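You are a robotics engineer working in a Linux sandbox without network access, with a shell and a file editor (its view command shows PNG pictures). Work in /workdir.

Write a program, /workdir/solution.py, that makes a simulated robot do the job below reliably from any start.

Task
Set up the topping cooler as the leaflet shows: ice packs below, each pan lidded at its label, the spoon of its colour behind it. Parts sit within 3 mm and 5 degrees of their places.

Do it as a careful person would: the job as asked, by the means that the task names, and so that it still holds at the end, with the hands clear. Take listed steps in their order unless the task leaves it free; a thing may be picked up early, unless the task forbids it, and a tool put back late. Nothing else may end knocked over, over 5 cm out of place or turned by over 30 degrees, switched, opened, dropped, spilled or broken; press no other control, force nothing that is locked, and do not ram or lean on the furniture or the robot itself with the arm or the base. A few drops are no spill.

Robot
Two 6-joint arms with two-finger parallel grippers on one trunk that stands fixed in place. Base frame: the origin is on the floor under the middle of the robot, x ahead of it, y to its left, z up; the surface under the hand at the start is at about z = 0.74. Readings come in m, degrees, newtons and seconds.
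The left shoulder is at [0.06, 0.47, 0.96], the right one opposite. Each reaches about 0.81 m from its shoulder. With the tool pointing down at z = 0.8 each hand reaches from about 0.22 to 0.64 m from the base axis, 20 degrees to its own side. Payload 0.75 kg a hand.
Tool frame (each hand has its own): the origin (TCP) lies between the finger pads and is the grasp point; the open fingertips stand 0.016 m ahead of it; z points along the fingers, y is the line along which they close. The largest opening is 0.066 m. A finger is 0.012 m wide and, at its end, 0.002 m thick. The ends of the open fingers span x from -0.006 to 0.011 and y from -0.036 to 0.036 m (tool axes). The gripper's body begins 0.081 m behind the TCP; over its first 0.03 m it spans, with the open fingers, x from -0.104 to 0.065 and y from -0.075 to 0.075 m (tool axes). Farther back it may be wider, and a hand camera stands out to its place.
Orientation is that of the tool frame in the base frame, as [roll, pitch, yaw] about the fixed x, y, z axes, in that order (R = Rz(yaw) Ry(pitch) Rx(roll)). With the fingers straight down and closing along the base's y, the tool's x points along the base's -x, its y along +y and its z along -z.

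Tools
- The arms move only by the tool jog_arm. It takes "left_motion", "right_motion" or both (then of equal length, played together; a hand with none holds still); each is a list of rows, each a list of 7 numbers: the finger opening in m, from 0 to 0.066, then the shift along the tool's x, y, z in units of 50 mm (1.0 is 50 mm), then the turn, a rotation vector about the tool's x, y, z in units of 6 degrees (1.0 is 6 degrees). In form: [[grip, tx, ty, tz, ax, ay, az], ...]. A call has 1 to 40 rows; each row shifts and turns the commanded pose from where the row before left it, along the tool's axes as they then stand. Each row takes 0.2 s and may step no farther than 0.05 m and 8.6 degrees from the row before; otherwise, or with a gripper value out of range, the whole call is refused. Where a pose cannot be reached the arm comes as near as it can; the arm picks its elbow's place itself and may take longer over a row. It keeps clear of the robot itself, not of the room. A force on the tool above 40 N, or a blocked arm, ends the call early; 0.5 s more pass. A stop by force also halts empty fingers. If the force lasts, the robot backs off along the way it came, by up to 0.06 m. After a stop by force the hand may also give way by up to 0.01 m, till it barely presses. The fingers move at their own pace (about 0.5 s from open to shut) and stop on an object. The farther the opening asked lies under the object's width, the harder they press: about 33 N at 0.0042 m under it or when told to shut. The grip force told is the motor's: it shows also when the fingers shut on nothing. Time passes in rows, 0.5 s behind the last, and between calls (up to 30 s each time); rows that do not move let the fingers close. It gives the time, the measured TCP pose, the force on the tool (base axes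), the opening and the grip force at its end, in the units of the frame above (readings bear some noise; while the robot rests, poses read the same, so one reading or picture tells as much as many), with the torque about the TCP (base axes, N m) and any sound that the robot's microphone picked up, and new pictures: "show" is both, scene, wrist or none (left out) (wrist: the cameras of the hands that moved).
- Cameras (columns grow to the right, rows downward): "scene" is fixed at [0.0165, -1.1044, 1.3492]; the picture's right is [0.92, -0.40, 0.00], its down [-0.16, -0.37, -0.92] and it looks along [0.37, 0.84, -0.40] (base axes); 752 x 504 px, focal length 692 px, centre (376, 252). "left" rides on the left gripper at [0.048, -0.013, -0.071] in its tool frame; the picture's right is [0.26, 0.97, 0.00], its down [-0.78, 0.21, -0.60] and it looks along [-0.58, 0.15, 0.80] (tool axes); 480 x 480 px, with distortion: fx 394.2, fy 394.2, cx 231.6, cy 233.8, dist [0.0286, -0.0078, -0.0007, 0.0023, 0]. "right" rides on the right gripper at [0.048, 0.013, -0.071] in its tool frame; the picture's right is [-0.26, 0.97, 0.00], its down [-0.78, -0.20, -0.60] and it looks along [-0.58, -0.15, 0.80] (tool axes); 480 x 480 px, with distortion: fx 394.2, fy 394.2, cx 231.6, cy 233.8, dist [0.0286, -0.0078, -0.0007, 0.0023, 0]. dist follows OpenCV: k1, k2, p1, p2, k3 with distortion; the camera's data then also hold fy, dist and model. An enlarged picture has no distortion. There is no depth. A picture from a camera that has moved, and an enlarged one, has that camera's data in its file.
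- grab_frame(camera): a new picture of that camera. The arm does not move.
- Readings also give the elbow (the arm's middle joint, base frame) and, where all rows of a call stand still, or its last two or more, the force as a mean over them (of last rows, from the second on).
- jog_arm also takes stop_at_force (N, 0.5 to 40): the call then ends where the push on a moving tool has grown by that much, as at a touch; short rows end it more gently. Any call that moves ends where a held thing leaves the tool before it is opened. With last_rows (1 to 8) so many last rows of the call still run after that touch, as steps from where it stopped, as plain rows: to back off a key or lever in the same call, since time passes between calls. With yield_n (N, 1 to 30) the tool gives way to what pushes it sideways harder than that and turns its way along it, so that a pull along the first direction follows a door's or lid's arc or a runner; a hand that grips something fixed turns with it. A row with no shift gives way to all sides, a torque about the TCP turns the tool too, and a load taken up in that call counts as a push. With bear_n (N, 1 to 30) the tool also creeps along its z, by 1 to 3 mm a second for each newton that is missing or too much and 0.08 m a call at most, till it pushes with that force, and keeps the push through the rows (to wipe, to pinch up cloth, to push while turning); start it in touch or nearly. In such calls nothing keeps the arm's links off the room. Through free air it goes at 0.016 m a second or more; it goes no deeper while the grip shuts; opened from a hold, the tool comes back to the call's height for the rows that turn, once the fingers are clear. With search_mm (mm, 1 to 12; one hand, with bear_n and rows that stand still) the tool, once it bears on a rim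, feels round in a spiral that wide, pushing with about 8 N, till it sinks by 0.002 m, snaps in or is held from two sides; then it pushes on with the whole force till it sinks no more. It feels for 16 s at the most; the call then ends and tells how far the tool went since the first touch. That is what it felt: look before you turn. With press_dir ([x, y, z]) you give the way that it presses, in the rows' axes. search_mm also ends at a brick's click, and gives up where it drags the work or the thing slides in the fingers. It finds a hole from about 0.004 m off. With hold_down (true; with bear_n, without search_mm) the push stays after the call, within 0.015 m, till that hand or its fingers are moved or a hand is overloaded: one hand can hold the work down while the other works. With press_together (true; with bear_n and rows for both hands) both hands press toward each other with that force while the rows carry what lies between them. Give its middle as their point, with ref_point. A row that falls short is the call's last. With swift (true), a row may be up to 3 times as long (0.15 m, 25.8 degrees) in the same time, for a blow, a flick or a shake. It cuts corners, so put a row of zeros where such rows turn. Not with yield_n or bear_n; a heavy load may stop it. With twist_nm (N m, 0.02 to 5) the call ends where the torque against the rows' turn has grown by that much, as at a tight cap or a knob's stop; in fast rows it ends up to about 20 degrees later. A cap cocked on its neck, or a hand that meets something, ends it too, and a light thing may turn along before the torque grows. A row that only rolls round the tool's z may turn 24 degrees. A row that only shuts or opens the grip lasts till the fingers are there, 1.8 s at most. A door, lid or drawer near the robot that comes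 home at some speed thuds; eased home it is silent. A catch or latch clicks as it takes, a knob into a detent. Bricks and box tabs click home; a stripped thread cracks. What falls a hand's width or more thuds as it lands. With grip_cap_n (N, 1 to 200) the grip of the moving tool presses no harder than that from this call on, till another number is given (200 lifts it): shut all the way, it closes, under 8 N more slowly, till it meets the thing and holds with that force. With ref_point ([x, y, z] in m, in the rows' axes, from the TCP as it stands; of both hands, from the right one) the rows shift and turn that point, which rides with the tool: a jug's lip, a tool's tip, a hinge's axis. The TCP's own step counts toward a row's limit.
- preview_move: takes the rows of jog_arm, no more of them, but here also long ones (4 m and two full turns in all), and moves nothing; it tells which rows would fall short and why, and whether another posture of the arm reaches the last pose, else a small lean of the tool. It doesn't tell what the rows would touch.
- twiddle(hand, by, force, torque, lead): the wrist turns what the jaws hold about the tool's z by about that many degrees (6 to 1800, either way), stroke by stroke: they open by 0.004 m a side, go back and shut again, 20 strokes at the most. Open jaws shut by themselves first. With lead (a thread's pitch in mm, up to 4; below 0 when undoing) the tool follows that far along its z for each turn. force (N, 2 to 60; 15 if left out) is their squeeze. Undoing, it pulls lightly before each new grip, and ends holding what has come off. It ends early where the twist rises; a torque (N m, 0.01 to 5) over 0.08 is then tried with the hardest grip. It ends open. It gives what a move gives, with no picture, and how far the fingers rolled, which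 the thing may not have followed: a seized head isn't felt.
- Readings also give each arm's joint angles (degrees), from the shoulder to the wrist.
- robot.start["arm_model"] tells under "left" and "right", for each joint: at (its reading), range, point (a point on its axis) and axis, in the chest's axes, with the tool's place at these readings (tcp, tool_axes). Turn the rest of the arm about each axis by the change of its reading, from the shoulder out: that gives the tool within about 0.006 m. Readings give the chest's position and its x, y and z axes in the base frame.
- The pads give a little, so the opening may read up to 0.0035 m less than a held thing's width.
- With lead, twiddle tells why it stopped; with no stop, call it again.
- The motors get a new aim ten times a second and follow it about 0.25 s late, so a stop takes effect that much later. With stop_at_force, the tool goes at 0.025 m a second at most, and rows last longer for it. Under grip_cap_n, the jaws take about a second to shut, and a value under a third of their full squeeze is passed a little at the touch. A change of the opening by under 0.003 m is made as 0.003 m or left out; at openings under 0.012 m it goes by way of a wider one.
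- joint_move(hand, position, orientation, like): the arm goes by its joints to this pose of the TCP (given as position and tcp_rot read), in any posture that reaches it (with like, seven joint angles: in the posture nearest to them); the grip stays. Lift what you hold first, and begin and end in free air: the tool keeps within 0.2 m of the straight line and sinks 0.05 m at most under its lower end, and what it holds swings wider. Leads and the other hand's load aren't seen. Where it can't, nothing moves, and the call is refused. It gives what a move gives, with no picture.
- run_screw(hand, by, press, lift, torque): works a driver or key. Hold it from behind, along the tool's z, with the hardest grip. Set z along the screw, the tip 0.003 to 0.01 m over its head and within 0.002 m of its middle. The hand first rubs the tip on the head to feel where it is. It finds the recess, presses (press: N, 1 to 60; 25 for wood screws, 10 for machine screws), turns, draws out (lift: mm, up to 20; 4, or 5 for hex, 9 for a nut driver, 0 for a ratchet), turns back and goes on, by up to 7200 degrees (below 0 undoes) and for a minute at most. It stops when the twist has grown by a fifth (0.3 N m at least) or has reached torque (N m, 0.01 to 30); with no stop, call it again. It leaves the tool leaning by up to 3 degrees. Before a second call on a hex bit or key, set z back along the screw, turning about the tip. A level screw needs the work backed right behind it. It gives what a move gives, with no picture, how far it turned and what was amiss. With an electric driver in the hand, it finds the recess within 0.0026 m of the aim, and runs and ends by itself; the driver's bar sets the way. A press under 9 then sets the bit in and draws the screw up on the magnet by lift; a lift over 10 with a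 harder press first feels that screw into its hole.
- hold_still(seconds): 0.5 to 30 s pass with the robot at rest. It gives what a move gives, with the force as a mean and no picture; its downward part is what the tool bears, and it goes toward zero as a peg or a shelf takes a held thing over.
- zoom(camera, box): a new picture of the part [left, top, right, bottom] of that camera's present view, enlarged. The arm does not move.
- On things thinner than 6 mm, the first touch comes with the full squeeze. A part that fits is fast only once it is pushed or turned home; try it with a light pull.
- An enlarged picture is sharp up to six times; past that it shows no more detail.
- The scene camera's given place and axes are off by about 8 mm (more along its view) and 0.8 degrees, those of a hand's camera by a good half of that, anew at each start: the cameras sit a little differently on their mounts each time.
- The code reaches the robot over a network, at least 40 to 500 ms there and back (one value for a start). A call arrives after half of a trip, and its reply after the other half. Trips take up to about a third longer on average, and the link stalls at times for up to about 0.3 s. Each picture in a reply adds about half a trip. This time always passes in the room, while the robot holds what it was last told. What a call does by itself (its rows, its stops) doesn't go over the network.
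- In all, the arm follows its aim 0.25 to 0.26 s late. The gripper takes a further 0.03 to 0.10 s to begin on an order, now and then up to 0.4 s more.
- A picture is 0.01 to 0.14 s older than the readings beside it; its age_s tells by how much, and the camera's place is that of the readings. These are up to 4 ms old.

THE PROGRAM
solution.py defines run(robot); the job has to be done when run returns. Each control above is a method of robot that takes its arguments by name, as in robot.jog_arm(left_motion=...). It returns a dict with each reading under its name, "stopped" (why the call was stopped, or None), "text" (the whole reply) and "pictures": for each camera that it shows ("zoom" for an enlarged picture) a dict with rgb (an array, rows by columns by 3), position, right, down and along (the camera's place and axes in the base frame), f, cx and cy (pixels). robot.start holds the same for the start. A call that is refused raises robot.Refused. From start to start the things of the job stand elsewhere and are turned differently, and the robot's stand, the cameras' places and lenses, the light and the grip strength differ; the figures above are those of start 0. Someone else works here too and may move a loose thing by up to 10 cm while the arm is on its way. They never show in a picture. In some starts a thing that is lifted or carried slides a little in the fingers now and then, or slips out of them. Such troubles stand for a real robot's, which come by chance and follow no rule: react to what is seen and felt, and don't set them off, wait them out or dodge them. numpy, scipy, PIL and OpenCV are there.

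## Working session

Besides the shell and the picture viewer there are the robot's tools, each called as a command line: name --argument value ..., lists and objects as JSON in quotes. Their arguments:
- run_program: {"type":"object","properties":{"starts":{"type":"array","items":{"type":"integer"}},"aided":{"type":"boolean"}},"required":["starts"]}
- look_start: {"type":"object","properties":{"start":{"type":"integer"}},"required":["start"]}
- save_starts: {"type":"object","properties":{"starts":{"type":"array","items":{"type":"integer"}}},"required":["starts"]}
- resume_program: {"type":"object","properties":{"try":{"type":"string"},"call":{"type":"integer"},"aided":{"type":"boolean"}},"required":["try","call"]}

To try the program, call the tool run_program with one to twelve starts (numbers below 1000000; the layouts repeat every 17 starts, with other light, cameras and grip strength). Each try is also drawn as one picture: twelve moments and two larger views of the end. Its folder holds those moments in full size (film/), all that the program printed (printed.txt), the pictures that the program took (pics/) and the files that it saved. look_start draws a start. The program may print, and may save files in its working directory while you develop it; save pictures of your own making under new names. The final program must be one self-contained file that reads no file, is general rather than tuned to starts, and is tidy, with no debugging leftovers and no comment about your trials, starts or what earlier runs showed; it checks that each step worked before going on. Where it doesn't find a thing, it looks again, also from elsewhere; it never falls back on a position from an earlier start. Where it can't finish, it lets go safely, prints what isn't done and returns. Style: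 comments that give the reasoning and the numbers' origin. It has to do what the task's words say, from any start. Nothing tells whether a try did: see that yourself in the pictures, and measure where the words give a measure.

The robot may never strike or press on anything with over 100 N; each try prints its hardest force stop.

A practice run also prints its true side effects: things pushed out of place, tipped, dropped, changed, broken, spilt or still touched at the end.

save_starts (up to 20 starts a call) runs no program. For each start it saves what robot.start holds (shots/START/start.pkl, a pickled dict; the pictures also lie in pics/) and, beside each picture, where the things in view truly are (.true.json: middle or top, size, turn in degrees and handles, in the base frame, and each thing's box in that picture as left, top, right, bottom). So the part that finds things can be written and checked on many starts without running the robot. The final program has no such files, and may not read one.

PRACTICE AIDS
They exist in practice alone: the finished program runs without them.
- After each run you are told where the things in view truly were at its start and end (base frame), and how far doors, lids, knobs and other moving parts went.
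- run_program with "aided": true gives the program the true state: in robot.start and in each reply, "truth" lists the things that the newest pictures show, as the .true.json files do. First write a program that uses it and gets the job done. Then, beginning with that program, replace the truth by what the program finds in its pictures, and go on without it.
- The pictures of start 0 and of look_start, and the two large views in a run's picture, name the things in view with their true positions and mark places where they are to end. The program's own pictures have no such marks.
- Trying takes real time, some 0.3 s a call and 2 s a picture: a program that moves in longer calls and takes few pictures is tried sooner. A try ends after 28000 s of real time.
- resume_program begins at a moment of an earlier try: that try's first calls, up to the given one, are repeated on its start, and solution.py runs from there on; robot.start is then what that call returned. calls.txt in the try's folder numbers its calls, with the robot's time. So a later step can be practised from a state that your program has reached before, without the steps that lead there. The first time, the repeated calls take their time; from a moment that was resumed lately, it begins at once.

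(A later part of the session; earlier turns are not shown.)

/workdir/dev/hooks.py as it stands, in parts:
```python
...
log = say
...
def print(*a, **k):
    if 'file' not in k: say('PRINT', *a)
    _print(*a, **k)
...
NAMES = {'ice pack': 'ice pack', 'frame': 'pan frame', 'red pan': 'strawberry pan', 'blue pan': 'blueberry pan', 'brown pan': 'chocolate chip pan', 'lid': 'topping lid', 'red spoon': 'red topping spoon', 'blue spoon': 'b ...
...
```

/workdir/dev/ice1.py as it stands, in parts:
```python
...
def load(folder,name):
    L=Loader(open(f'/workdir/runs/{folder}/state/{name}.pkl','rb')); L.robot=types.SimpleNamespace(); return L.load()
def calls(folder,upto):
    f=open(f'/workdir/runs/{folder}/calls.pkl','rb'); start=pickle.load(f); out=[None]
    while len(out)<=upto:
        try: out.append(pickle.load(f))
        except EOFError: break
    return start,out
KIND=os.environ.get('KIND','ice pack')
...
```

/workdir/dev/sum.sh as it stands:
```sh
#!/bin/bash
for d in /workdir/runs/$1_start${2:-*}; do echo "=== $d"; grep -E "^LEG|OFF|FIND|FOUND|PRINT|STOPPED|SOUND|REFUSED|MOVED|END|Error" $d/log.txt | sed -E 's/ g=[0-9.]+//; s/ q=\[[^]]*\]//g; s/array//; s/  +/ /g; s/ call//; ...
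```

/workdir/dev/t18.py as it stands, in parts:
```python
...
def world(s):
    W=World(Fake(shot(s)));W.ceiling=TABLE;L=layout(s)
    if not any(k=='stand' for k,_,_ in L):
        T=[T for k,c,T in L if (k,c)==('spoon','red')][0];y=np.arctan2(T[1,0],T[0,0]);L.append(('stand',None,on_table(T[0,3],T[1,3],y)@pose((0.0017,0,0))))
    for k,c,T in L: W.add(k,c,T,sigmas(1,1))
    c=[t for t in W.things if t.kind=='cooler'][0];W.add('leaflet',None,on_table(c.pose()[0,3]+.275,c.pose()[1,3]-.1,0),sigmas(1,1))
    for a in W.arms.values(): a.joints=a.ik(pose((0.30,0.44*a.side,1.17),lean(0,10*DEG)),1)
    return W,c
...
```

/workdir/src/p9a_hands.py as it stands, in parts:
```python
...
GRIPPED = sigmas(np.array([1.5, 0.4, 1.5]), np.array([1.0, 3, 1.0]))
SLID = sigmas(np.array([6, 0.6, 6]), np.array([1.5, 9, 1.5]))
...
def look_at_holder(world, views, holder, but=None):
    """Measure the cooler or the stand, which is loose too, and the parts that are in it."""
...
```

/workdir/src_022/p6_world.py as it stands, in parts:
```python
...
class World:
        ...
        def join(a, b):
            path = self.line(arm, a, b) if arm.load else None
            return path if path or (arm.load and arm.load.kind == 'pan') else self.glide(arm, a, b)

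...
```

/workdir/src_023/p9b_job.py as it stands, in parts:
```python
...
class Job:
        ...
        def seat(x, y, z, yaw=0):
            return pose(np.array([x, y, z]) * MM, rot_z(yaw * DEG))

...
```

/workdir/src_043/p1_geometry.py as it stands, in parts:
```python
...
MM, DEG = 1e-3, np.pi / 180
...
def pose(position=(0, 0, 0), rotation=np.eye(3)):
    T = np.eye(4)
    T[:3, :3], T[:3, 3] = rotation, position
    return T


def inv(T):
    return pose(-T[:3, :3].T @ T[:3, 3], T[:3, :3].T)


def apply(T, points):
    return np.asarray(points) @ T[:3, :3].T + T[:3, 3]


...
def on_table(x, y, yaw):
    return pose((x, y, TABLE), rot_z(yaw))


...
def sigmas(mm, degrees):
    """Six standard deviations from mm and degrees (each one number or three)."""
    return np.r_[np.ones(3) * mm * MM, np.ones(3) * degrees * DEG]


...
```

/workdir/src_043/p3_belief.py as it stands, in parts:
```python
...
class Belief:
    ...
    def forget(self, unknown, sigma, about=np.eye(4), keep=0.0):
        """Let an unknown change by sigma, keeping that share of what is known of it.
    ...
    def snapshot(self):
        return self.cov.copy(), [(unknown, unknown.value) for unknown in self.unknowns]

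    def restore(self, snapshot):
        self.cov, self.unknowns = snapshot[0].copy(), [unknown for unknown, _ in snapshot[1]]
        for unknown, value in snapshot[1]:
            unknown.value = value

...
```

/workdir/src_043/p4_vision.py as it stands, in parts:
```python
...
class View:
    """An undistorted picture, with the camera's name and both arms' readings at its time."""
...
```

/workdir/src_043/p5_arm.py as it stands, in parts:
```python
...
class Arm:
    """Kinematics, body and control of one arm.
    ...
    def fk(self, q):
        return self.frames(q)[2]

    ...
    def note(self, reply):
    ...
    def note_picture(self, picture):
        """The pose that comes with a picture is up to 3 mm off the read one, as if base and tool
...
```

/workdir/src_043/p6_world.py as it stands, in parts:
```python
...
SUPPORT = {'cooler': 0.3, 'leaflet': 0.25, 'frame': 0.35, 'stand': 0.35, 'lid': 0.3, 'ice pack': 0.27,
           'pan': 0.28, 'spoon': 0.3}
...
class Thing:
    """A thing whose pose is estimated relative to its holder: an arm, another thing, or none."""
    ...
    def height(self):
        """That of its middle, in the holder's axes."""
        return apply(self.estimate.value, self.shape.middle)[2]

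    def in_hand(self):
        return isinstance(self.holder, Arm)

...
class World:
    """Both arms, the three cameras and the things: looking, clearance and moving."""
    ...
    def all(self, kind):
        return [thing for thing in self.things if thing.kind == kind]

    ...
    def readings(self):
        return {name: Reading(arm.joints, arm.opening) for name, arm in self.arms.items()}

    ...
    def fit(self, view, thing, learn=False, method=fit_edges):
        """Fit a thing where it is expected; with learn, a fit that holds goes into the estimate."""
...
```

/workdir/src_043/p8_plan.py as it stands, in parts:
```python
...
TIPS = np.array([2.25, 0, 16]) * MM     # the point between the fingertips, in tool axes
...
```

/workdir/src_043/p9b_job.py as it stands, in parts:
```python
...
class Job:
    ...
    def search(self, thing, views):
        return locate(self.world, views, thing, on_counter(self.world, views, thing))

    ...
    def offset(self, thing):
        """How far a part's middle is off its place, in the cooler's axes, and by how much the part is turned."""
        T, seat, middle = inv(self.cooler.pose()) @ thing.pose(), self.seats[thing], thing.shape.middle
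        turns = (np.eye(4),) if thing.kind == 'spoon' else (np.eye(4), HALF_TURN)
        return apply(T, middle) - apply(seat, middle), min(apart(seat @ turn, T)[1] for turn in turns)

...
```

```bash
cd /workdir && grep -n "TRUE" -B12 dev/hooks.py dev/e8.py | grep -v "^--" | cut -c1-230 | tail -32; python3 - <<'E'
import glob,re,numpy as np
np.set_printoptions(precision=1,suppress=True,linewidth=200)
R=[]
for f in sorted(glob.glob('/workdir/runs/0[34]*_start*/log.txt')):
    for l in open(f):
        if l.startswith('  OFF') and 'spoon' in l:
            m=re.search(r'OFF (\w+) (\w+) spoon \[(.*?)\] ([\d.]+) TRUE \(array\(\[(.*?)\]\), ([\d.\-]+), (\d+)',l) or re.search(r'OFF (\w+) (\w+) spoon \[(.*?)\] ([\d.]+) TRUE .*?\[(.*?)\]\)?, ([\d.\-]+), (\d+)',l)
            if m: R.append((f.split('/')[3],m[1],m[2],np.array(m[3].split(),float),float(m[4]),np.array(m[5].split(','),float),int(m[7])))
print(len(R))
M=np.array([r[3] for r in R]);T=np.array([r[5] for r in R])
ok=(abs(T[:,2])<1.5)&(abs(T[:,1])<4)
print('true x of standing spoons',np.unique(T[ok,0].round(1),return_counts=True))
e=(M-T)[ok]; print('meas-true rms',np.sqrt((e**2).mean(0)),'x pct',np.percentile(M[ok,0],[0,1,5,50,95,99,100]))
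for r,k in zip(R,ok):
    if k and (abs(r[3][0]-2.1)>1.0 or r[5][0]>2.7 or r[5][0]<1.4): print(r)
E
```

```text
dev/hooks.py-57-    elif len(path) > 6: say('      move', self.robot.n, arm.name, len(path), (path[-1] / DEG).round(), ((path[-1] - arm.true_joints()) / DEG).round(1))
dev/hooks.py-58-def settle(self, arm, T, tolerance, tries=8):
dev/hooks.py-59-    _trace[:] = [T, np.linalg.norm(arm.miss(T, arm.true_joints()), axis=1).max() / MM]
dev/hooks.py-60-    try: return _settle(self, arm, T, tolerance, tries)
dev/hooks.py-61-    finally: say('      settle', self.robot.n, np.array(_trace[1:]).round(1), (arm.bias / DEG).round(1)); _trace.clear()
dev/hooks.py-62-World.settle, World.follow = settle, follow
dev/hooks.py-63-_inspect = inspect
dev/hooks.py-64-def inspect(world, arm, cooler, latest=None):
dev/hooks.py-65-    _inspect(world, arm, cooler, latest); job = world.robot.job
dev/hooks.py-66-    for t in job.seats:
dev/hooks.py-67-        if t.holder is cooler:
dev/hooks.py-68-            d, a = job.offset(t)
dev/hooks.py:69:            say('  OFF' if t is latest or latest is None else '  off', arm.name, t.name, (d / MM).round(1), round(a / DEG, 1), 'TRUE', true_error(job, t, job.seats[t]))
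199
true x of standing spoons (array([0.7, 1.1, 1.2, 1.5, 1.6, 1.7, 1.8, 1.9, 2. , 2.1, 2.2, 2.3, 2.4, 2.5, 3.1]), array([  3,  30,   3,   4,   6,   9,   3,   3,   3, 117,   3,   3,   3,   4,   3]))
meas-true rms [0.6 0.7 0.5] x pct [1.7 1.7 1.8 2.2 2.5 2.7 3.5]
('033_start23', 'left', 'blue', array([ 1.8, -0.4, -0.2]), 2.2, array([ 1.1, -2. ,  0. ]), 2)
('033_start23', 'right', 'brown', array([ 1.8, -0.5, -0.2]), 2.9, array([ 1.1, -1. ,  0. ]), 3)
('033_start23', 'right', 'blue', array([ 1.8, -0.4, -0.3]), 2.2, array([ 1.1, -2. ,  0. ]), 2)
('033_start23', 'left', 'brown', array([ 1.9, -0.4, -0.1]), 2.9, array([ 1.1, -1. ,  0. ]), 3)
('033_start23', 'left', 'blue', array([ 1.8, -0.5, -0.2]), 2.2, array([ 1.1, -2. ,  0. ]), 2)
('034_start20', 'left', 'brown', array([ 1.8,  0.2, -0. ]), 2.6, array([ 1.1, -0.3,  0. ]), 3)
('034_start20', 'right', 'brown', array([ 2. ,  0.3, -0.1]), 2.7, array([ 1.1, -0.3,  0. ]), 3)
('034_start20', 'left', 'brown', array([ 1.9,  0.3, -0.1]), 2.7, array([ 1.1, -0.3,  0. ]), 3)
('034_start28', 'right', 'brown', array([ 2.3, -0.3, -0.1]), 2.2, array([ 1.1, -1. ,  0. ]), 3)
('034_start28', 'right', 'brown', array([ 2.2, -0.3, -0.3]), 2.5, array([ 1.1, -1. ,  0. ]), 3)
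('034_start28', 'left', 'brown', array([ 2.2, -0.4, -0.2]), 2.5, array([ 1.1, -1. ,  0. ]), 3)
('041_start120', 'right', 'brown', array([2.2, 0.9, 0.2]), 2.2, array([1.1, 1. , 0. ]), 3)
('041_start120', 'right', 'blue', array([ 1.8, -0.6, -0.2]), 4.2, array([ 1.1, -1. ,  0. ]), 2)
('041_start120', 'right', 'brown', array([2.1, 0.8, 0. ]), 2.4, array([1.1, 1. , 0. ]), 3)
('041_start120', 'right', 'blue', array([ 1.8, -0.5, -0.2]), 4.4, array([ 1.1, -1. ,  0. ]), 2)
('041_start120', 'left', 'brown', array([ 2.2,  0.9, -0. ]), 2.4, array([1.1, 1. , 0. ]), 3)
('041_start120', 'left', 'blue', array([ 1.8, -0.7, -0.1]), 4.2, array([ 1.1, -1. ,  0. ]), 2)
('042_start120', 'right', 'brown', array([ 2.3, -0.4,  0.2]), 2.3, array([ 1.1, -1. ,  0. ]), 3)
('042_start120', 'right', 'blue', array([ 1.9,  0.2, -0.2]), 4.0, array([1.1, 0. , 0. ]), 2)
('042_start120', 'right', 'blue', array([ 2. ,  0.2, -0.3]), 4.5, array([1.1, 0. , 0. ]), 2)
('042_start120', 'right', 'blue', array([ 2.1,  0.9, -0.4]), 2.5, array([1.1, 1. , 0. ]), 3)
('042_start120', 'right', 'blue', array([ 2.2,  0.9, -0.3]), 2.6, array([1.1, 1. , 0. ]), 3)
('042_start120', 'right', 'blue', array([ 2.2,  1. , -0.4]), 2.6, array([1.1, 1. , 0. ]), 3)
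('042_start120', 'left', 'blue', array([ 2.3,  1. , -0.3]), 2.5, array([1.1, 1. , 0. ]), 3)
('042_start124', 'left', 'blue', array([ 2.2, -0.7,  0.3]), 2.5, array([ 1.2, -1. ,  0. ]), 3)
('042_start124', 'left', 'red', array([2.2, 0.1, 0.5]), 2.6, array([ 0.7, -0. ,  0. ]), 3)
('042_start124', 'right', 'blue', array([ 2.3, -0.6,  0.2]), 2.7, array([ 1.2, -1. ,  0. ]), 3)
('042_start124', 'right', 'red', array([2.2, 0.1, 0.3]), 2.6, array([ 0.7, -0. ,  0. ]), 3)
('042_start124', 'left', 'blue', array([ 2.2, -0.7,  0.3]), 2.8, array([ 1.2, -1. ,  0. ]), 3)
('042_start124', 'left', 'red', array([2.3, 0.1, 0.4]), 2.7, array([ 0.7, -0. ,  0. ]), 3)
('042_start125', 'left', 'red', array([ 2.1, -0.2, -0.4]), 2.3, array([ 3.1, -1. ,  0. ]), 2)
('042_start125', 'right', 'red', array([ 2.2, -0.1, -0.4]), 2.5, array([ 3.1, -1. ,  0. ]), 2)
('042_start125', 'left', 'red', array([ 2.1, -0.1, -0.4]), 2.5, array([ 3.1, -1. ,  0. ]), 2)
('044_start133', 'right', 'red', array([ 3.5,  0.8, -1.1]), 3.5, array([2.1, 0. , 0. ]), 3)
('044_start140', 'left', 'blue', array([ 2.2, -0.7, -0.2]), 2.4, array([1.1, 0. , 0. ]), 3)
('044_start140', 'left', 'red', array([ 2.4, -0.2, -0.1]), 2.1, array([1.1, 0. , 0. ]), 2)
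('044_start140', 'right', 'blue', array([ 2.3, -0.6, -0.4]), 2.5, array([1.1, 0. , 0. ]), 3)
('044_start140', 'right', 'red', array([ 2.3, -0.4, -0. ]), 2.1, array([1.1, 0. , 0. ]), 2)
('044_start140', 'left', 'blue', array([ 2.2, -0.7, -0.3]), 2.5, array([1.1, 0. , 0. ]), 3)
('044_start140', 'left', 'red', array([ 2.3, -0.4, -0. ]), 2.1, array([1.1, 0. , 0. ]), 2)
```

```bash
cd /workdir && grep -aE "^LEG|(OFF|off) .*(brown pan|frame)" runs/044_start133/log.txt | sed -E 's/ g=[0-9.]+//; s/ q=\[[^]]*\]//g; s/array//; s/  +/ /g; s/ call//; s/tilt=//g' | cut -c1-110 | head -40; python3 - <<'E'
import glob,re,numpy as np
np.set_printoptions(precision=1,suppress=True,linewidth=200)
# final true errors per kind in the logged runs of the newest code
for f in sorted(glob.glob('/workdir/runs/04[24]_start*/log.txt')):
    L=[l for l in open(f) if l.startswith('  OFF')][-12:]
    o=[]
    for l in L:
        m=re.search(r'OFF (\w+) (.*?) \[(.*?)\] ([\d.]+) TRUE .*?\[(.*?)\]',l)
        if m: o.append((m[2].split()[-1][:3],np.hypot(*np.array(m[3].split(),float)[:2]),np.hypot(*np.array(m[5].split(','),float)[:2])))
    print(f.split('/')[3],' '.join(f'{k}:{a:.1f}/{b:.1f}' for k,a,b in o))
E
```

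```text
LEG 50 t=125 ice pack right at [0.361 0.15 0.74 ] c=2.3 30 -> seat [ 0.525 -0.089 0.753] c=2.2 30 (2s)
LEG 86 t=206 ice pack left at [0.535 0.24 0.74 ] c=0.8 20F -> seat [0.526 0.027 0.753] c=1.4 20F (1s)
LEG 129 t=264 frame left at [0.737 0.347 0.741] c=0.5 30F -> seat [ 0.526 -0.031 0.799] c=0.7 30F (1s)
 OFF left frame [ 0.5 0. -0.1] 0.2 TRUE (([0., 0., 0.]), 0.0, 0)
LEG 184 t=340 brown pan right at [ 0.498 -0.33 0.741] c=0.3 10F -> seat [ 0.525 -0.11 0.777] c=0.3 10F (0s)
 off right frame [0.8 0.3 0. ] 0.1 TRUE (([1., 0., 0.]), 0.0, 0)
 OFF right brown pan [-0. 0.4 0. ] 0.1 TRUE (([0., 1., 0.]), 0.0, 0)
LEG 233 t=410 blue pan right at [ 0.42 -0.239 0.741] c=0.5 30F -> seat [ 0.525 -0.031 0.777] c=0.6 30F (1s)
 off right frame [ 0.6 0.2 -0.1] 0.1 TRUE (([0., 0., 0.]), 0.0, 0)
 off right brown pan [-0.2 0.3 0.1] 0.1 TRUE (([0., 0., 0.]), 0.0, 0)
LEG 267 t=461 red pan right at [ 0.364 -0.381 0.74 ] c=0.3 10F -> spot [0.3 0. 0.74] c=0.3 10F (0s)
LEG 287 t=493 red pan left at [0.301 0.001 0.738] c=0.3 20F -> seat [0.526 0.048 0.777] c=0.8 20F (0s)
 off left frame [ 0.5 0.2 -0.1] 0.1 TRUE (([1., 0., 0.]), 0.0, 0)
 off left brown pan [-0.2 0.3 0.2] 0.1 TRUE (([0., 0., 0.]), 0.0, 0)
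LEG 335 t=564 lid right at [ 0.568 -0.461 0.739] c=0.3 10F -> seat [ 0.525 -0.11 0.831] c=0.3 10F (0s)
 off right frame [ 0.6 0.1 -0.1] 0.2 TRUE (([1., 0., 0.]), 0.0, 0)
 off right brown pan [-0.1 0.3 0.2] 0.1 TRUE (([2., 1., 0.]), 0.0, 0)
LEG 404 t=655 lid right at [ 0.628 -0.338 0.74 ] c=0.5 30F -> seat [ 0.525 -0.031 0.831] c=0.6 30F (0s)
 off right frame [ 0.7 0.1 -0.1] 0.2 TRUE (([1., 0., 0.]), 0.0, 0)
 off right brown pan [-0.1 0.7 0.1] 0.0 TRUE (([2., 1., 0.]), 0.0, 0)
LEG 447 t=715 lid right at [ 0.63 -0.239 0.74 ] c=0.3 20F -> spot [0.35 0. 0.74] c=0.3 20F (1s)
LEG 469 t=752 lid left at [0.351 0. 0.739] c=0.3 20F -> seat [0.526 0.048 0.831] c=0.9 20F (1s)
 off left frame [ 0.7 0.1 -0.1] 0.2 TRUE (([1., 0., 0.]), 0.0, 0)
 off left brown pan [0.5 0.7 0.1] 0.1 TRUE (([2., 1., 0.]), 0.0, 0)
LEG 523 t=827 lid left at [0.525 0.05 0.831] c=0.4 30F -> seat [0.526 0.048 0.831] c=0.4 30F (0s)
 off left frame [ 0.5 0.1 -0.1] 0.3 TRUE (([1., 0., 0.]), 0.0, 0)
 off left brown pan [ 0.6 0.8 -0. ] 0.0 TRUE (([2., 1., 0.]), 0.0, 0)
LEG 578 t=894 brown spoon left at [0.438 0.405 0.746] c=2.0 65F -> spot [0.35 0.265 0.745] c=1.4 20 (3s)
LEG 600 t=934 brown spoon right at [0.349 0.265 0.746] c=1.3 40F -> seat [ 0.616 -0.11 0.757] c=2.8 48 (0s)
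 off right frame [ 0.7 0.2 -0.2] 0.3 TRUE (([1., 0., 0.]), 0.0, 0)
 off right brown pan [1.9 1.2 0. ] 0.0 TRUE (([2., 1., 0.]), 0.0, 0)
LEG 667 t=1017 brown spoon right at [ 0.614 -0.108 0.757] c=1.1 47F -> seat [ 0.616 -0.11 0.757] c=1.1 48F (0s
 off right frame [ 0.8 0.3 -0.2] 0.3 TRUE (([1., 0., 0.]), 0.0, 0)
 off right brown pan [ 2.2 1.1 -0. ] 0.0 TRUE (([2., 1., 0.]), 0.0, 0)
LEG 713 t=1070 blue spoon left at [0.513 0.355 0.746] c=2.0 65F -> spot [0.3 0.265 0.745] c=1.4 20 (2s)
LEG 734 t=1112 blue spoon right at [0.3 0.265 0.746] c=0.8 30F -> seat [ 0.616 -0.031 0.757] c=4.4 58 (0s)
 off right frame [ 0.9 0.2 -0.2] 0.3 TRUE (([1., 0., 0.]), 0.0, 0)
 off right brown pan [ 2.2 1.3 -0. ] 0.1 TRUE (([2., 1., 0.]), 0.0, 0)
LEG 799 t=1194 red spoon left at [0.474 0.381 0.747] c=1.3 45F -> seat [0.616 0.048 0.757] c=2.3 48F (0s)
 off left frame [ 1. 0.3 -0.2] 0.2 TRUE (([1., 0., 0.]), 0.0, 0)
042_start103 pac:2.9/2.9 pac:2.2/1.4 pac:0.5/1.0 fra:0.6/0.0 pan:2.1/1.4
042_start117 pac:1.7/1.4 pac:0.8/1.4 fra:0.4/0.0 pan:1.5/1.0 pan:1.1/1.0 pan:0.5/1.0 lid:2.0/2.0 lid:1.3/1.0 lid:0.3/0.0 spo:2.0/2.1 spo:1.8/2.1 spo:2.0/2.3
042_start118 pac:1.2/1.4 pac:1.6/1.4 fra:1.3/1.0 pan:2.3/2.2 pan:0.6/0.0 pan:0.8/0.0 lid:2.0/1.4 lid:0.8/1.0 lid:0.9/1.0 spo:2.7/2.3 spo:2.2/2.1 spo:2.3/2.3
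042_start120 pac:2.4/3.2 pac:2.1/2.8 fra:0.7/0.0 pan:0.5/1.0 pan:1.1/1.4 pan:1.7/1.0 lid:1.0/1.0 lid:0.7/1.0 lid:1.4/1.0 spo:2.3/2.3 spo:2.5/1.5 spo:2.7/2.3
042_start124 pac:2.0/1.6 pac:2.1/2.0 fra:1.0/0.9 pan:1.0/0.9 pan:0.5/0.2 pan:0.8/1.6 lid:0.5/0.2 lid:0.7/1.2 lid:0.9/1.6 spo:2.4/2.6 spo:2.3/1.6 spo:2.3/0.7
042_start125 pac:1.4/1.0 pac:1.4/1.4 fra:0.2/0.0 pan:1.3/1.4 pan:1.3/1.0 pan:0.7/1.4 lid:1.3/1.4 lid:0.9/0.0 lid:0.4/1.0 spo:2.4/2.3 spo:2.1/2.3 spo:2.1/3.3
044_start133 pac:1.1/1.0 pac:1.6/1.4 fra:1.0/1.0 pan:2.7/2.2 pan:0.2/0.0 pan:1.1/1.4 lid:2.5/2.8 lid:0.1/1.0 lid:0.8/1.4 spo:2.3/2.3 spo:2.2/2.1 spo:3.1/2.1
044_start138 pac:1.5/1.4 pac:1.4/1.2 fra:0.9/1.4 pan:1.3/1.8 pan:0.6/0.1 pan:0.4/0.7 lid:1.0/1.4 lid:0.3/0.1 lid:0.5/0.4 spo:2.1/1.9 spo:2.1/1.9 spo:2.3/2.0
044_start139 pac:1.6/1.2 pac:2.0/1.7 fra:0.7/0.9 pan:1.3/0.8 pan:0.9/0.9 pan:0.8/0.6 lid:0.1/0.1 lid:0.7/0.6 lid:1.1/0.6 spo:2.0/2.0 spo:2.5/1.8 spo:2.4/2.5
044_start140 pac:0.3/0.0 pac:1.2/116.0 fra:0.8/1.4 pan:0.9/1.0 pan:0.4/0.0 pan:0.2/1.0 lid:0.9/1.4 lid:0.5/1.0 lid:0.3/1.0 spo:2.2/2.3 spo:2.3/1.1 spo:2.3/1.1
```

```bash
cd /workdir && awk '/^leg call 335|^LEG call 335|^LEG 335/{f=1} /^LEG call 404|^leg call 404/{f=0} f' runs/044_start133/log.txt | sed -E 's/array//; s/  +/ /g' | cut -c1-200 | tail -62; grep -n "def lid\|'lid'" src/p2_shapes.py | head; sed -n '/^def lid_shape/,/^def /p;/^def pan_shape/,/^def /p' src/p2_shapes.py
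```

```text
 settle 344 [6.2 1.3] [ 0.1 0.2 -0.3 -0.1 0.3 0.1]
 settle 345 [6.2 1.3] [ 0.1 0.2 -0.3 -0.1 0.3 0.1]
 picture 346 right
 see lid True r113:0.57 r113:0.57 [ 0. -0.1 -0. -0. -0.1 0.1]
 settle 346 [1.1] [ 0.1 0.2 -0.3 -0.1 0.3 0.1]
 picture 349 right
 see lid True r81:0.59 r81:0.58 r80:0.61 [-0.5 -0. 0.3 -0.1 0.2 -0.1]
leg call 349 t=588 lid right g=0.0 at [ 0.564 -0.46 0.772] c=0.0 tilt=10F q=[ 1 49 62 0 78 -2] -> seat [ 0.525 -0.11 0.831] c=0.3 tilt=10F q=[ 40 48 53 -7 71 -138] (0s)
 move 351 right 44 [ 40. 47. 50. -6. 75. -139.] [-0. -0.1 0.3 -0. -0.6 0.1]
 picture 352 right
 picture 353 scene
 see cooler True s203:0.60 r27:0.83 r27:0.83 s203:0.60 s203:0.60 r27:0.83 r27:0.83 s203:0.60 s202:0.60 r27:0.83 r27:0.83 s202:0.60 [-0.1 -0.2 -0.1 -0.1 -0.1 -0.1]
 see blue pan True r60:0.74 [ 0. 0.1 0. -0. -0. 0.1]
 see lid True r81:0.72 s17:0.49 s17:0.61 r80:0.58 r81:0.72 s13:0.71 [ 0. 0.1 0.4 0.2 -0.1 -0. ]
 settle 356 [8.2 3.2 3.1 0.4] [ 0. -0.1 0.4 -0.1 -0.2 0.2]
 settle 357 [4.6 1. ] [ 0.1 -0. 0.2 -0.1 -0.2 0.2]
 picture 358 right
 picture 359 scene
 see cooler True s208:0.58 r28:0.01 r28:0.00 s208:0.58 s208:0.58 r28:0.01 r28:0.00 s208:0.58 s208:0.60 r28:0.15 r28:0.15 s208:0.60 [ 0. -0. 0. -0. -0. -0.]
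 see blue pan True r82:0.61 [-0.2 0.5 0.2 -0. 0. -0. ]
 see lid True r81:0.70 s17:0.37 s17:0.41 r81:0.70 r81:0.70 s20:0.80 [-0.2 -0. -0. -0.4 0.5 -0.2]
 settle 372 [7.2 1.8 2.1 1.6 1.6 3.3 3.1 3. 4.2 3.7 2.1 2.4 2.2 0.6] [ 0. 0.3 -0.1 -0.1 0.1 0.1]
 settle 375 [3. 1.8 2.3 2.2] [-0. 0.1 -0.1 -0. -0.1 0. ]
 settle 380 [2.2 1.6 1.7 1.4 1.5 1. ] [-0. 0.1 0.3 -0.1 -0.1 0. ]
 picture 381 right
 picture 382 scene
 see cooler True s212:0.58 r54:0.57 r55:0.57 s212:0.58 s212:0.58 r54:0.57 r55:0.57 s212:0.58 s212:0.60 r28:0.86 r28:0.86 s212:0.58 [-0.1 -0.2 0. -0. -0. -0.1]
 see frame True r26:0.90 [-0. 0. -0. -0. -0. 0.]
 see blue pan True r80:0.70 [-0. -0. -0. 0. -0. -0.]
 see lid True r81:0.67 s15:0.73 [ 0.1 0. -0. 0.1 -0.1 0. ]
 settle 382 [3.1] [-0. 0.1 0.3 -0.1 -0.1 0. ]
 settle 387 [3.1 2.1 1.9 1.3 1.2 0.6] [-0.1 0.1 0.2 -0.1 -0.1 -0.1]
 picture 388 right
 picture 389 scene
 see cooler True s212:0.59 r55:0.45 r54:0.45 s212:0.57 s212:0.59 r55:0.45 r54:0.45 s212:0.57 s212:0.59 r29:0.85 r28:0.85 s212:0.58 [-0.1 -0.2 0.1 0. -0. -0. ]
 see frame True r26:0.89 [ 0. 0. 0. -0. -0. 0.]
 see blue pan True r79:0.71 [-0. -0. 0. -0. 0. -0.]
 see lid True r81:0.66 s15:0.75 [-0. 0. -0.1 0. 0.1 -0. ]
 settle 389 [4.6] [-0.1 0.1 0.2 -0.1 -0.1 -0.1]
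 settle 394 [4.6 3.5 3.5 3.5 3.6 3.6] [-0.5 0.4 -0. -0.2 -0.3 -0.3]
 picture 395 right
 picture 396 scene
 see cooler True s216:0.61 r55:0.48 r55:0.48 s217:0.61 s216:0.61 r55:0.48 r55:0.48 s217:0.61 s217:0.60 r55:0.48 r56:0.48 s216:0.60 [-0.1 -0.1 0.1 0. -0. 0. ]
 see frame True r27:0.90 [ 0. 0. 0. -0. -0. 0.]
 see blue pan True r84:0.69 [-0. -0.1 -0. -0. 0. -0. ]
 see lid True r82:0.64 s15:0.36 s15:0.36 r82:0.62 r80:0.66 s19:0.74 [-0.3 0.1 -0.1 0.2 0.9 -0.4]
 settle 396 [1.5] [-0.5 0.4 -0. -0.2 -0.3 -0.3]
 move 401 right 46 [ 30. 43. 44. 32. 68. 124.] [0.1 0.1 0.6 0. 0.6 0.2]
 picture 403 right
 picture 404 scene
 see cooler True s194:0.67 r206:0.75 [-0.3 -0.1 0.2 -0. 0. 0. ]
 see lid True s- r80:0.70 [-1.5 -2.2 -0.1 0. 0. 0.5]
 see red pan True s66:0.76 r99:0.86 [-1.6 0.4 0.1 -0. -0. 0.2]
 see blue pan True s- r72:0.67 [ 0.1 0.1 -0. -0. 0. 0.1]
 see frame True s- r77:0.92 [ 0.3 -0. -0. 0. 0. 0.1]
 off right ice pack [-0.7 0.8 -1. ] 1.4 TRUE (([-1., 1., 0.]), 0.0, 0)
 off right ice pack [ 0.8 -1.4 -0.4] 0.4 TRUE (([ 1., -1., 0.]), 0.0, 0)
 off right frame [ 0.6 0.1 -0.1] 0.2 TRUE (([1., 0., 0.]), 0.0, 0)
 off right brown pan [-0.1 0.3 0.2] 0.1 TRUE (([2., 1., 0.]), 0.0, 0)
 off right blue pan [-0.4 0.5 0.3] 0.2 TRUE (([0., 0., 0.]), 0.0, 0)
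 off right red pan [-0.2 -1. 0.1] 0.3 TRUE (([ 0., -1., 0.]), 0.0, 0)
 OFF right lid [ 1.2 1.5 -0.1] 0.4 TRUE (([1., 2., 0.]), 0.0, 0)
223:          'frame': draw_frame(), 'pan': draw_pan(), 'lid': draw_lid(), 'spoon': draw_spoon()}
```

```bash
cd /workdir && sed -n '/def jog/,/def set_fingers/p' src/p6_world.py | head -120; grep -n "def settle" -A32 src/p6_world.py; sed -n 372,396p runs/044_start133/calls.txt | tr '\n' ';'
```

```text
    def jog(self, arm, rows):
        """Play rows.  A stop drops the command, which then has to be set anew in free air."""
        for first in range(0, len(rows), 40):
            motion = [[float(v) for v in row] for row in rows[first:first + 40]]
            try:
                reply = self.robot.jog_arm(**{arm.name + '_motion': motion})
                why = reply['stopped'] or next((reply[key] for key in reply if 'out of reach' in key), None)
            except self.robot.Refused as refusal:
                why = f'refused: {refusal}'
            if why:
                reply = self.robot.hold_still(seconds=1)    # time for the fingers to shut if they are empty
            for each in self.arms.values():
                each.note(reply)
            if why:
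                arm.command, arm.synced = arm.fk(arm.joints), False
            if arm.load and arm.opening < 4 * MM:       # the thinnest grip is 10 mm
                dropped = arm.load
                self.hand_over(dropped, None, sigmas(1, 1))
                raise Lost(dropped, 'has slipped out of the fingers')
            if why:
                raise Trouble(f'the {arm.name} arm was stopped ({why})')

    def follow(self, arm, path):
        """Go through joint postures, one a row, and rest for a row at the last."""
        self.jog(arm, arm.rows_along([*path, path[-1]]))

    def slide(self, arm, T, step=0.01):
        """Move the tool straight to a pose close by."""
        q = arm.ik(T, arm.bend())
        path = None if q is None else self.line(arm, arm.true_joints(), q, step)
        if path is None:
            raise Trouble(f'the {arm.name} arm is at the end of its reach')
        self.follow(arm, path)
        return q

    def settle(self, arm, T, tolerance, tries=8):
        """Move to a pose close by, and correct till fingertips or load are that close to it."""
        def miss():
            return np.linalg.norm(arm.miss(T, arm.true_joints()), axis=1).max()

        if miss() > 5 * MM:
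            arm.learn(self.slide(arm, T), 0.4)
        for k in range(tries):
            if miss() < tolerance:
                break
            goal, arm.sense = arm.corrected(T), np.zeros(6)
            self.follow(arm, [goal])
            arm.learn(goal, 0.4 / (1 + k / 4))      # what is left after some tries is mostly scatter
        return miss()

    def set_fingers(self, arm, opening):
243:    def settle(self, arm, T, tolerance, tries=8):
244-        """Move to a pose close by, and correct till fingertips or load are that close to it."""
245-        def miss():
246-            return np.linalg.norm(arm.miss(T, arm.true_joints()), axis=1).max()
247-
248-        if miss() > 5 * MM:
249-            arm.learn(self.slide(arm, T), 0.4)
250-        for k in range(tries):
251-            if miss() < tolerance:
252-                break
253-            goal, arm.sense = arm.corrected(T), np.zeros(6)
254-            self.follow(arm, [goal])
255-            arm.learn(goal, 0.4 / (1 + k / 4))      # what is left after some tries is mostly scatter
256-        return miss()
257-
258-    def set_fingers(self, arm, opening):
259-        arm.order = float(np.clip(opening, 0, OPEN))
260-        self.jog(arm, arm.rows_to(arm.command) * 2)
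261-
262-    def synchronise(self, arm):
263-        """Rows are relative to a command that is never told; a joint move sets it to a known one."""
264-        aim = arm.fk(arm.joints + arm.lag(arm.true_joints()) - arm.bias)
265-        turn = Rotation.from_matrix(aim[:3, :3]).as_euler('xyz', degrees=True)
266-        try:
267-            reply = self.robot.joint_move(hand=arm.name, position=aim[:3, 3].tolist(), orientation=turn.tolist())
268-        except self.robot.Refused:
269-            return
270-        arm.note(reply)
271-        arm.command, arm.synced, arm.bias = aim, True, np.zeros(6)
272-
273-    @staticmethod
274-    def glide(arm, q0, q1, step=0.02):
275-        """Postures from q0 to q1, all joints turning evenly."""
372 618.2 s jog_arm;373 619.1 s jog_arm;374 620.1 s jog_arm;375 621.1 s jog_arm;376 622.1 s jog_arm;377 623.0 s jog_arm;378 624.0 s jog_arm;379 625.0 s jog_arm;380 626.1 s jog_arm;381 626.2 s grab_frame;382 626.4 s zoom;383 628.1 s jog_arm;384 629.1 s jog_arm;385 630.1 s jog_arm;386 631.1 s jog_arm;387 632.0 s jog_arm;388 632.1 s grab_frame;389 632.3 s zoom;390 634.0 s jog_arm;391 635.0 s jog_arm;392 635.9 s jog_arm;393 636.9 s jog_arm;394 637.8 s jog_arm;395 637.9 s grab_frame;396 638.1 s zoom;
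```

```bash
cd /workdir && cat > dev/ice8.py <<'E'
import sys; folders=sys.argv[1:]; sys.argv=sys.argv[:1]
exec(open('/workdir/dev/ice1.py').read())
Thing.lowest=-np.inf
World.fit=_fit
def fair(world, views, thing, *doubts, limp=None):
    before, needed, outcome, hidden = world.belief.snapshot(), thing.proof, None, True
    about = (inv(thing.estimate.value) @ pose(TIPS * 0.6) if thing.in_hand()
             else pose(rotation=thing.pose()[:3, :3].T))
    shown = {}
    for doubt, order in itertools.product(doubts, (1, -1)[:len(views)]):
        world.belief.forget(thing.estimate, doubt, about, keep=1)
        if limp and doubt is not doubts[0]:
            world.belief.forget(limp.sway, 3 * Arm.SWAY, keep=1)
        fits = {view: fit for view in views[::order] if (fit := world.fit(view, thing, learn=True))}
        hidden = hidden and all(fit.count < 40 for fit in fits.values())
        if any(fit.support > SUPPORT[thing.kind] for fit in fits.values()) and thing.height() > thing.lowest:
            met, counts = np.array([(fit.count * fit.support, max(fit.count, shown.get(view, 0))) for view, fit in fits.items()]).T
            score = np.average(met / counts, weights=np.sqrt(counts))
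            if score > needed:
                needed, outcome = score + 0.03 + 0.4 / np.sqrt(counts.sum()), world.belief.snapshot()
                shown = {view: fit.count for view, fit in fits.items()}
        world.belief.restore(before)
        if needed > 0.75:
            break
    world.belief.restore(outcome or before)
    return True if outcome else None if hidden else False
_hemmed=hemmed_in
V=('cur','fair','scene','fairscene')
out=[]
for folder in folders:
    L=open(f'/workdir/runs/{folder}/log.txt').read().split('\n'); cases=[]; pics=None
    for l in L:
        if l.startswith('leg call') and KIND in l and '-> seat' in l: pics=[]
        elif pics is not None and l.startswith('   picture'): pics.append((int(l.split()[1]),l.split()[2]))
        elif pics is not None and l.startswith('  OFF') and KIND in l: cases.append(pics[:-2]); pics=None
        elif l.startswith(('LEG','PRINT')): pics=None
    if not cases: continue
    start,cs=calls(folder,cases[-1][-1][0]+2)
    for pics in cases:
        res={}
        for variant in V if KIND=='lid' else V[:2]:
            measure=fair if 'fair' in variant else _measure
            job=load(folder,f'pic{pics[0][0]:04d}'); w=job.world; thing=[t for t in w.things if t.in_hand()][0]; arm=thing.holder
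            for a in w.arms.values():
                if not hasattr(a,'fix_cov'): a.fix,a.fix_cov=np.zeros(12),np.diag(np.r_[sigmas(1.5,0.15),sigmas(1,0.15)]**2); a.read=a.fk(a.joints)
            share=0.4; errs=[]; lost=0
            for n in range(pics[0][0],pics[-1][0]+1):
                kind,kw,rep=cs[n]
                if 'camera' not in kw:
                    for a in w.arms.values(): a.note(rep)
                    continue
                p=dict(list(rep['pictures'].values())[0]); p['rgb']=cv2.imdecode(p['rgb'],1)
                if kw['camera']!='scene':
                    if n>pics[0][0]: arm.note_picture(p)
                    views=[View(p,arm.name,w.readings())]; continue
                views.append(View(p,'scene',w.readings()))
                hemmed_in=(lambda arm: True) if 'scene' in variant and errs else _hemmed
                try: look_at_holder(w,views,job.cooler)
                except Lost: lost+=1
                lost+=measure(w,views,thing,GRIPPED*share,SLID/2,SLID,limp=arm) is False; share=0.2
                ts=[t for k in (n,n-1) for t in cs[k][2].get('truth') or [] if t['name']==NAMES[thing.name]]
                c=[t for k in range(n,0,-1) if cs[k][2] for t in cs[k][2].get('truth') or [] if t['name']=='topping cooler'][0]; C=on_table(*c['centre'][:2],(c['yaw']+90)*DEG); seat=job.seats[thing]; want=apply(C@seat,thing.shape.middle)
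                e=[(C[:3,:3].T@(t['centre']-want)-job.offset(thing)[0])/MM for t in ts]
                errs.append(min(e,key=np.linalg.norm) if e else np.full(3,np.nan))
            res[variant]=(np.array(errs),lost)
        out.append((folder,pics[0][0],arm.name,round(seat[1,3]*1000),res))
pickle.dump(out,open(f'/workdir/dev/ice8_{KIND}_{folders[0]}.pkl','wb'))
E
cat > dev/ice9.py <<'E'
import pickle,numpy as np,glob,sys
np.set_printoptions(precision=1,suppress=True,linewidth=200)
for kind in sys.argv[1:]:
    o=[r for f in glob.glob(f'/workdir/dev/ice8_{kind}_*.pkl') for r in pickle.load(open(f,'rb'))]
    for v in o[0][-1]:
        e=np.concatenate([r[v][0][1:] for *_,r in o]); h=np.hypot(*e[:,:2].T); h=h[h<30]
        print(kind,v,len(o),len(h),'rms xy',np.sqrt((h**2).mean()).round(2),'>2mm',(h>2).sum(),'top',np.sort(h)[-8:],'lost',sum(r[v][1] for *_,r in o))
    if kind=='lid':
        for *k,r in o:
            H={v:np.hypot(*r[v][0][:,:2].T) for v in r}
            if any(((h[1:]>2.4)&(h[1:]<30)).any() for h in H.values()): print('  ',*k,*[f'{v}{h}' for v,h in H.items()])
E
A="042_start103 042_start117 042_start118 042_start120 042_start124 042_start125 034_start20 034_start24 044_start133 044_start138"
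B="041_start103 041_start117 041_start118 041_start120 034_start27 034_start28 034_start34 034_start35 044_start139 044_start140"
(for K in lid pan "ice pack" spoon frame; do KIND=$K python3 dev/ice8.py $A > "/tmp/r_${K}_a.txt" 2>&1 & KIND=$K python3 dev/ice8.py $B > "/tmp/r_${K}_b.txt" 2>&1 ; wait; done) > /dev/null 2>&1 &
sleep 540; cat /tmp/r_lid_?.txt | tail; ls dev/ice8_*; python3 dev/ice9.py lid
```

```text
dev/ice8_lid_041_start103.pkl
dev/ice8_lid_042_start103.pkl
lid cur 69 187 rms xy 1.76 >2mm 20 top [4.7 5.1 6.5 6.9 7.1 7.3 7.5 8.1] lost 0
lid fair 69 187 rms xy 1.72 >2mm 18 top [3.3 4.7 5.1 6.5 7.7 8.3 8.5 8.5] lost 0
lid scene 69 187 rms xy 1.57 >2mm 17 top [3.3 3.4 3.9 5.7 7.2 7.2 7.7 7.8] lost 0
lid fairscene 69 187 rms xy 1.62 >2mm 15 top [4.3 4.5 4.8 5.7 7.2 7.2 7.7 7.8] lost 0
   042_start118 402 right -79 cur[3.1 2.6 1.1 0.6 0.9] fair[8.  7.7 8.5 8.5 8.3] scene[3.1 2.4 0.5 0.7 1. ] fairscene[8.  4.5 4.8 4.3 3.7]
   042_start124 820 left 79 cur[7.3 5.1 1.2 2.4 2.1] fair[7.3 5.1 1.2 2.4 2.1] scene[7.3 7.8 7.7 7.2 7.2] fairscene[7.3 7.8 7.7 7.2 7.2]
   034_start24 424 right -79 cur[1.  7.1 8.1 7.5 6.9] fair[1.6 0.2 1.1 1.7 1.9] scene[1.  0.3 0.4 0.8 0.5] fairscene[1.6 0.3 0.4 0.7 0.5]
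   044_start133 352 right -79 cur[6.6 3.1 3.9 7.3 4.5] fair[0.3 0.8 1.4 0.7 0.6] scene[6.6 3.1 3.2 3.4 2.9] fairscene[0.3 0.8 1.2 0.8 1.9]
   044_start133 486 left 79 cur[1.8 1.7 1.8 1.3] fair[1.8 0.6 0.6 0.1] scene[1.8 0.6 5.7 3.3] fairscene[1.8 0.6 5.7 3.3]
   044_start133 548 left 79 cur[3.  1.7 1.1 1.1] fair[3.  2.4 3.1 3.2] scene[3.  3.9 3.1 3.1] fairscene[3.  3.9 3.1 3.1]
   041_start118 726 right -79 cur[1.4 1.5 1.3 2.8 2.2] fair[1.4 1.5 1.1 2.8 2.2] scene[1.4 1.2 1.1 0.5 0.3] fairscene[1.4 1.2 1.  0.4 0.3]
   041_start120 602 right -79 cur[2.7 1.6 1.3 2.7 2. ] fair[2.7 1.6 1.9 3.3 1.8] scene[2.7 0.4 1.7 1.  0.6] fairscene[2.7 0.4 1.7 1.  0.6]
   034_start35 430 right -79 cur[4.5 6.5 4.7 0.6 0.6] fair[4.5 6.5 4.7 0.6 0.6] scene[4.5 0.5 0.4 0.6 0.6] fairscene[4.5 0.5 0.4 0.6 0.6]
   034_start35 494 right -79 cur[1.1 1.9 2.5] fair[1.1 1.9 2.5] scene[1.1 0.3 0.7] fairscene[1.1 0.3 0.7]
```

```bash
cd /workdir && python3 - <<'E'
import pickle,numpy as np,glob
np.set_printoptions(precision=1,suppress=True,linewidth=200)
o=[r for f in glob.glob('/workdir/dev/ice8_lid_*.pkl') for r in pickle.load(open(f,'rb'))]
for *k,r in o:
    if max(np.hypot(*r[v][0][0,:2]) for v in r)>3 or k[1]==424: print(*k,'cur',r['cur'][0][0],r['cur'][0][-1],'fair',r['fair'][0][0],r['fair'][0][-1])
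E
sed -n '/    def fit(/,/^    def [a-eg-z]/p' src/p6_world.py; sed -n '/^def fit_edges/,/^def colour/p' src/p4_vision.py | head -110
python3 - <<'E'
import cv2,numpy as np,pickle
def calls(folder,upto):
    f=open(f'/workdir/runs/{folder}/calls.pkl','rb'); start=pickle.load(f); out=[None]
    while len(out)<=upto: out.append(pickle.load(f))
    return out
ims=[]
for folder,n in (('042_start118',402),('042_start124',820),('044_start133',352),('034_start35',430)):
    cs=calls(folder,n+2)
    ims.append(np.vstack([cv2.resize(cv2.imdecode(list(cs[k][2]['pictures'].values())[0]['rgb'],1),(340,340),interpolation=cv2.INTER_AREA) for k in (n,n+1)]))
cv2.imwrite('/workdir/dev/m0.png',np.hstack(ims)[...,::-1])
E
```

```text
042_start117 427 right -79 cur [-1.1  1.9  1. ] [0.4 0.9 0.6] fair [-1.1  2.8  1.3] [0.4 0.9 0.6]
042_start118 402 right -79 cur [ 3.1 -0.2  1. ] [-0.8 -0.3  0.8] fair [ 5.1  6.2 -3.4] [ 5.3  6.4 -3.8]
042_start124 820 left 79 cur [-0.8 -7.3  0.9] [-1.9  1.   3.6] fair [-0.8 -7.3  0.9] [-1.9  1.   3.6]
034_start24 424 right -79 cur [ 1.  -0.3  0.6] [ 3.6  5.9 -2.5] fair [1.5 0.5 0. ] [ 0.5 -1.9  1.8]
044_start133 352 right -79 cur [ 4.1 -5.2  0.1] [4.2 1.6 0.9] fair [ 0.2 -0.3 -0.1] [ 0.5 -0.3  2.2]
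044_start133 548 left 79 cur [-1.4  2.7  2.4] [0.  1.1 0.9] fair [-1.4  2.7  2.4] [1.5 2.8 3.8]
034_start35 430 right -79 cur [ 1.6  4.2 -0.7] [-0.5 -0.4  1.3] fair [ 1.6  4.2 -0.7] [-0.5 -0.4  1.3]
    def fit(self, view, thing, learn=False, method=fit_edges):
        """Fit a thing where it is expected; with learn, a fit that holds goes into the estimate."""
        expected, cov = self.belief.expect(*self.relation(view, thing))
        visible = self.visibility(view, thing)
        fit = method(thing.shape, view, expected, cov, visible)
        if fit is None and thing.in_hand() and thing.holder.name == view.camera:
            # Of a spoon between the fingers only the end may show.
            fit = fit_edges(thing.shape, view, expected, cov, visible, spacing=3.5)
        if learn and fit and fit.support > SUPPORT[thing.kind]:
            self.take_in(view, thing, fit)
        return fit

    # ---- clearance

    def obstacles(self, ignore=(), extra=()):
def fit_edges(shape, view, expected, cov, visible, spacing=7):
    """Fit a shape's pose in the camera to the picture; None if too little of it shows."""
    M, moved = search_edges(shape, view, expected, cov, visible)
    if moved > 15:      # the search is linear in the pose, so a long way needs a second go
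        M = search_edges(shape, view, M, cov / 6, visible)[0]
    precision = np.linalg.inv(cov)
    for reach in (4, 3, 2):
        samples = edge_samples(shape, view, M, visible, spacing)
        if len(samples.edge) < 12:
            return None
        evidence, exact = edge_peaks(view, samples, reach)
        pick = np.arange(len(evidence)), (evidence * np.exp(-(exact / reach) ** 2)).argmax(1)
        sure, offset = evidence[pick], exact[pick]
        # An edge is good to 0.3 pixel and its drawing to 0.15 mm, for all its samples alike: it
        # tells a place and a direction, however long it is.
        noise = np.hypot(0.3, 0.15 * MM * view.f / apply(M, samples.point)[:, 2])
        count = np.bincount(samples.edge)[samples.edge]
        J, start, d = edge_jacobian(view, M, samples), between(expected, M), np.zeros(6)
        for _ in range(4):
            miss = offset - J @ d
            weight = sure * 2 / np.maximum(count, 4) / (noise ** 2 + miss ** 2)
            information = (J.T * weight) @ J
            d = np.linalg.solve(information + precision, J.T @ (weight * offset) - precision @ start)
        M = M @ twist(d)
    support = np.average(sure * (np.abs(miss) < 0.6 + noise), weights=count ** -0.5)
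    return Fit(M, information, float(support), len(miss))


def fit_widely(shape, view, expected, cov, visible):
    """The same for a camera that is not yet calibrated.  If that sits unusually far off, the fit
    settles on wrong edges, so it is granted more scatter where that helps clearly."""
    fits = list(filter(None, (fit_edges(shape, view, expected, cov * wider ** 2, visible) for wider in (1, 1.5, 2, 3))))
    scores = [fit.support * fit.count / (fit.count + 30) for fit in fits]       # few edges may fit by chance
    return next((fit for fit, score in zip(fits, scores) if score > max(scores) - 0.06), None)
```

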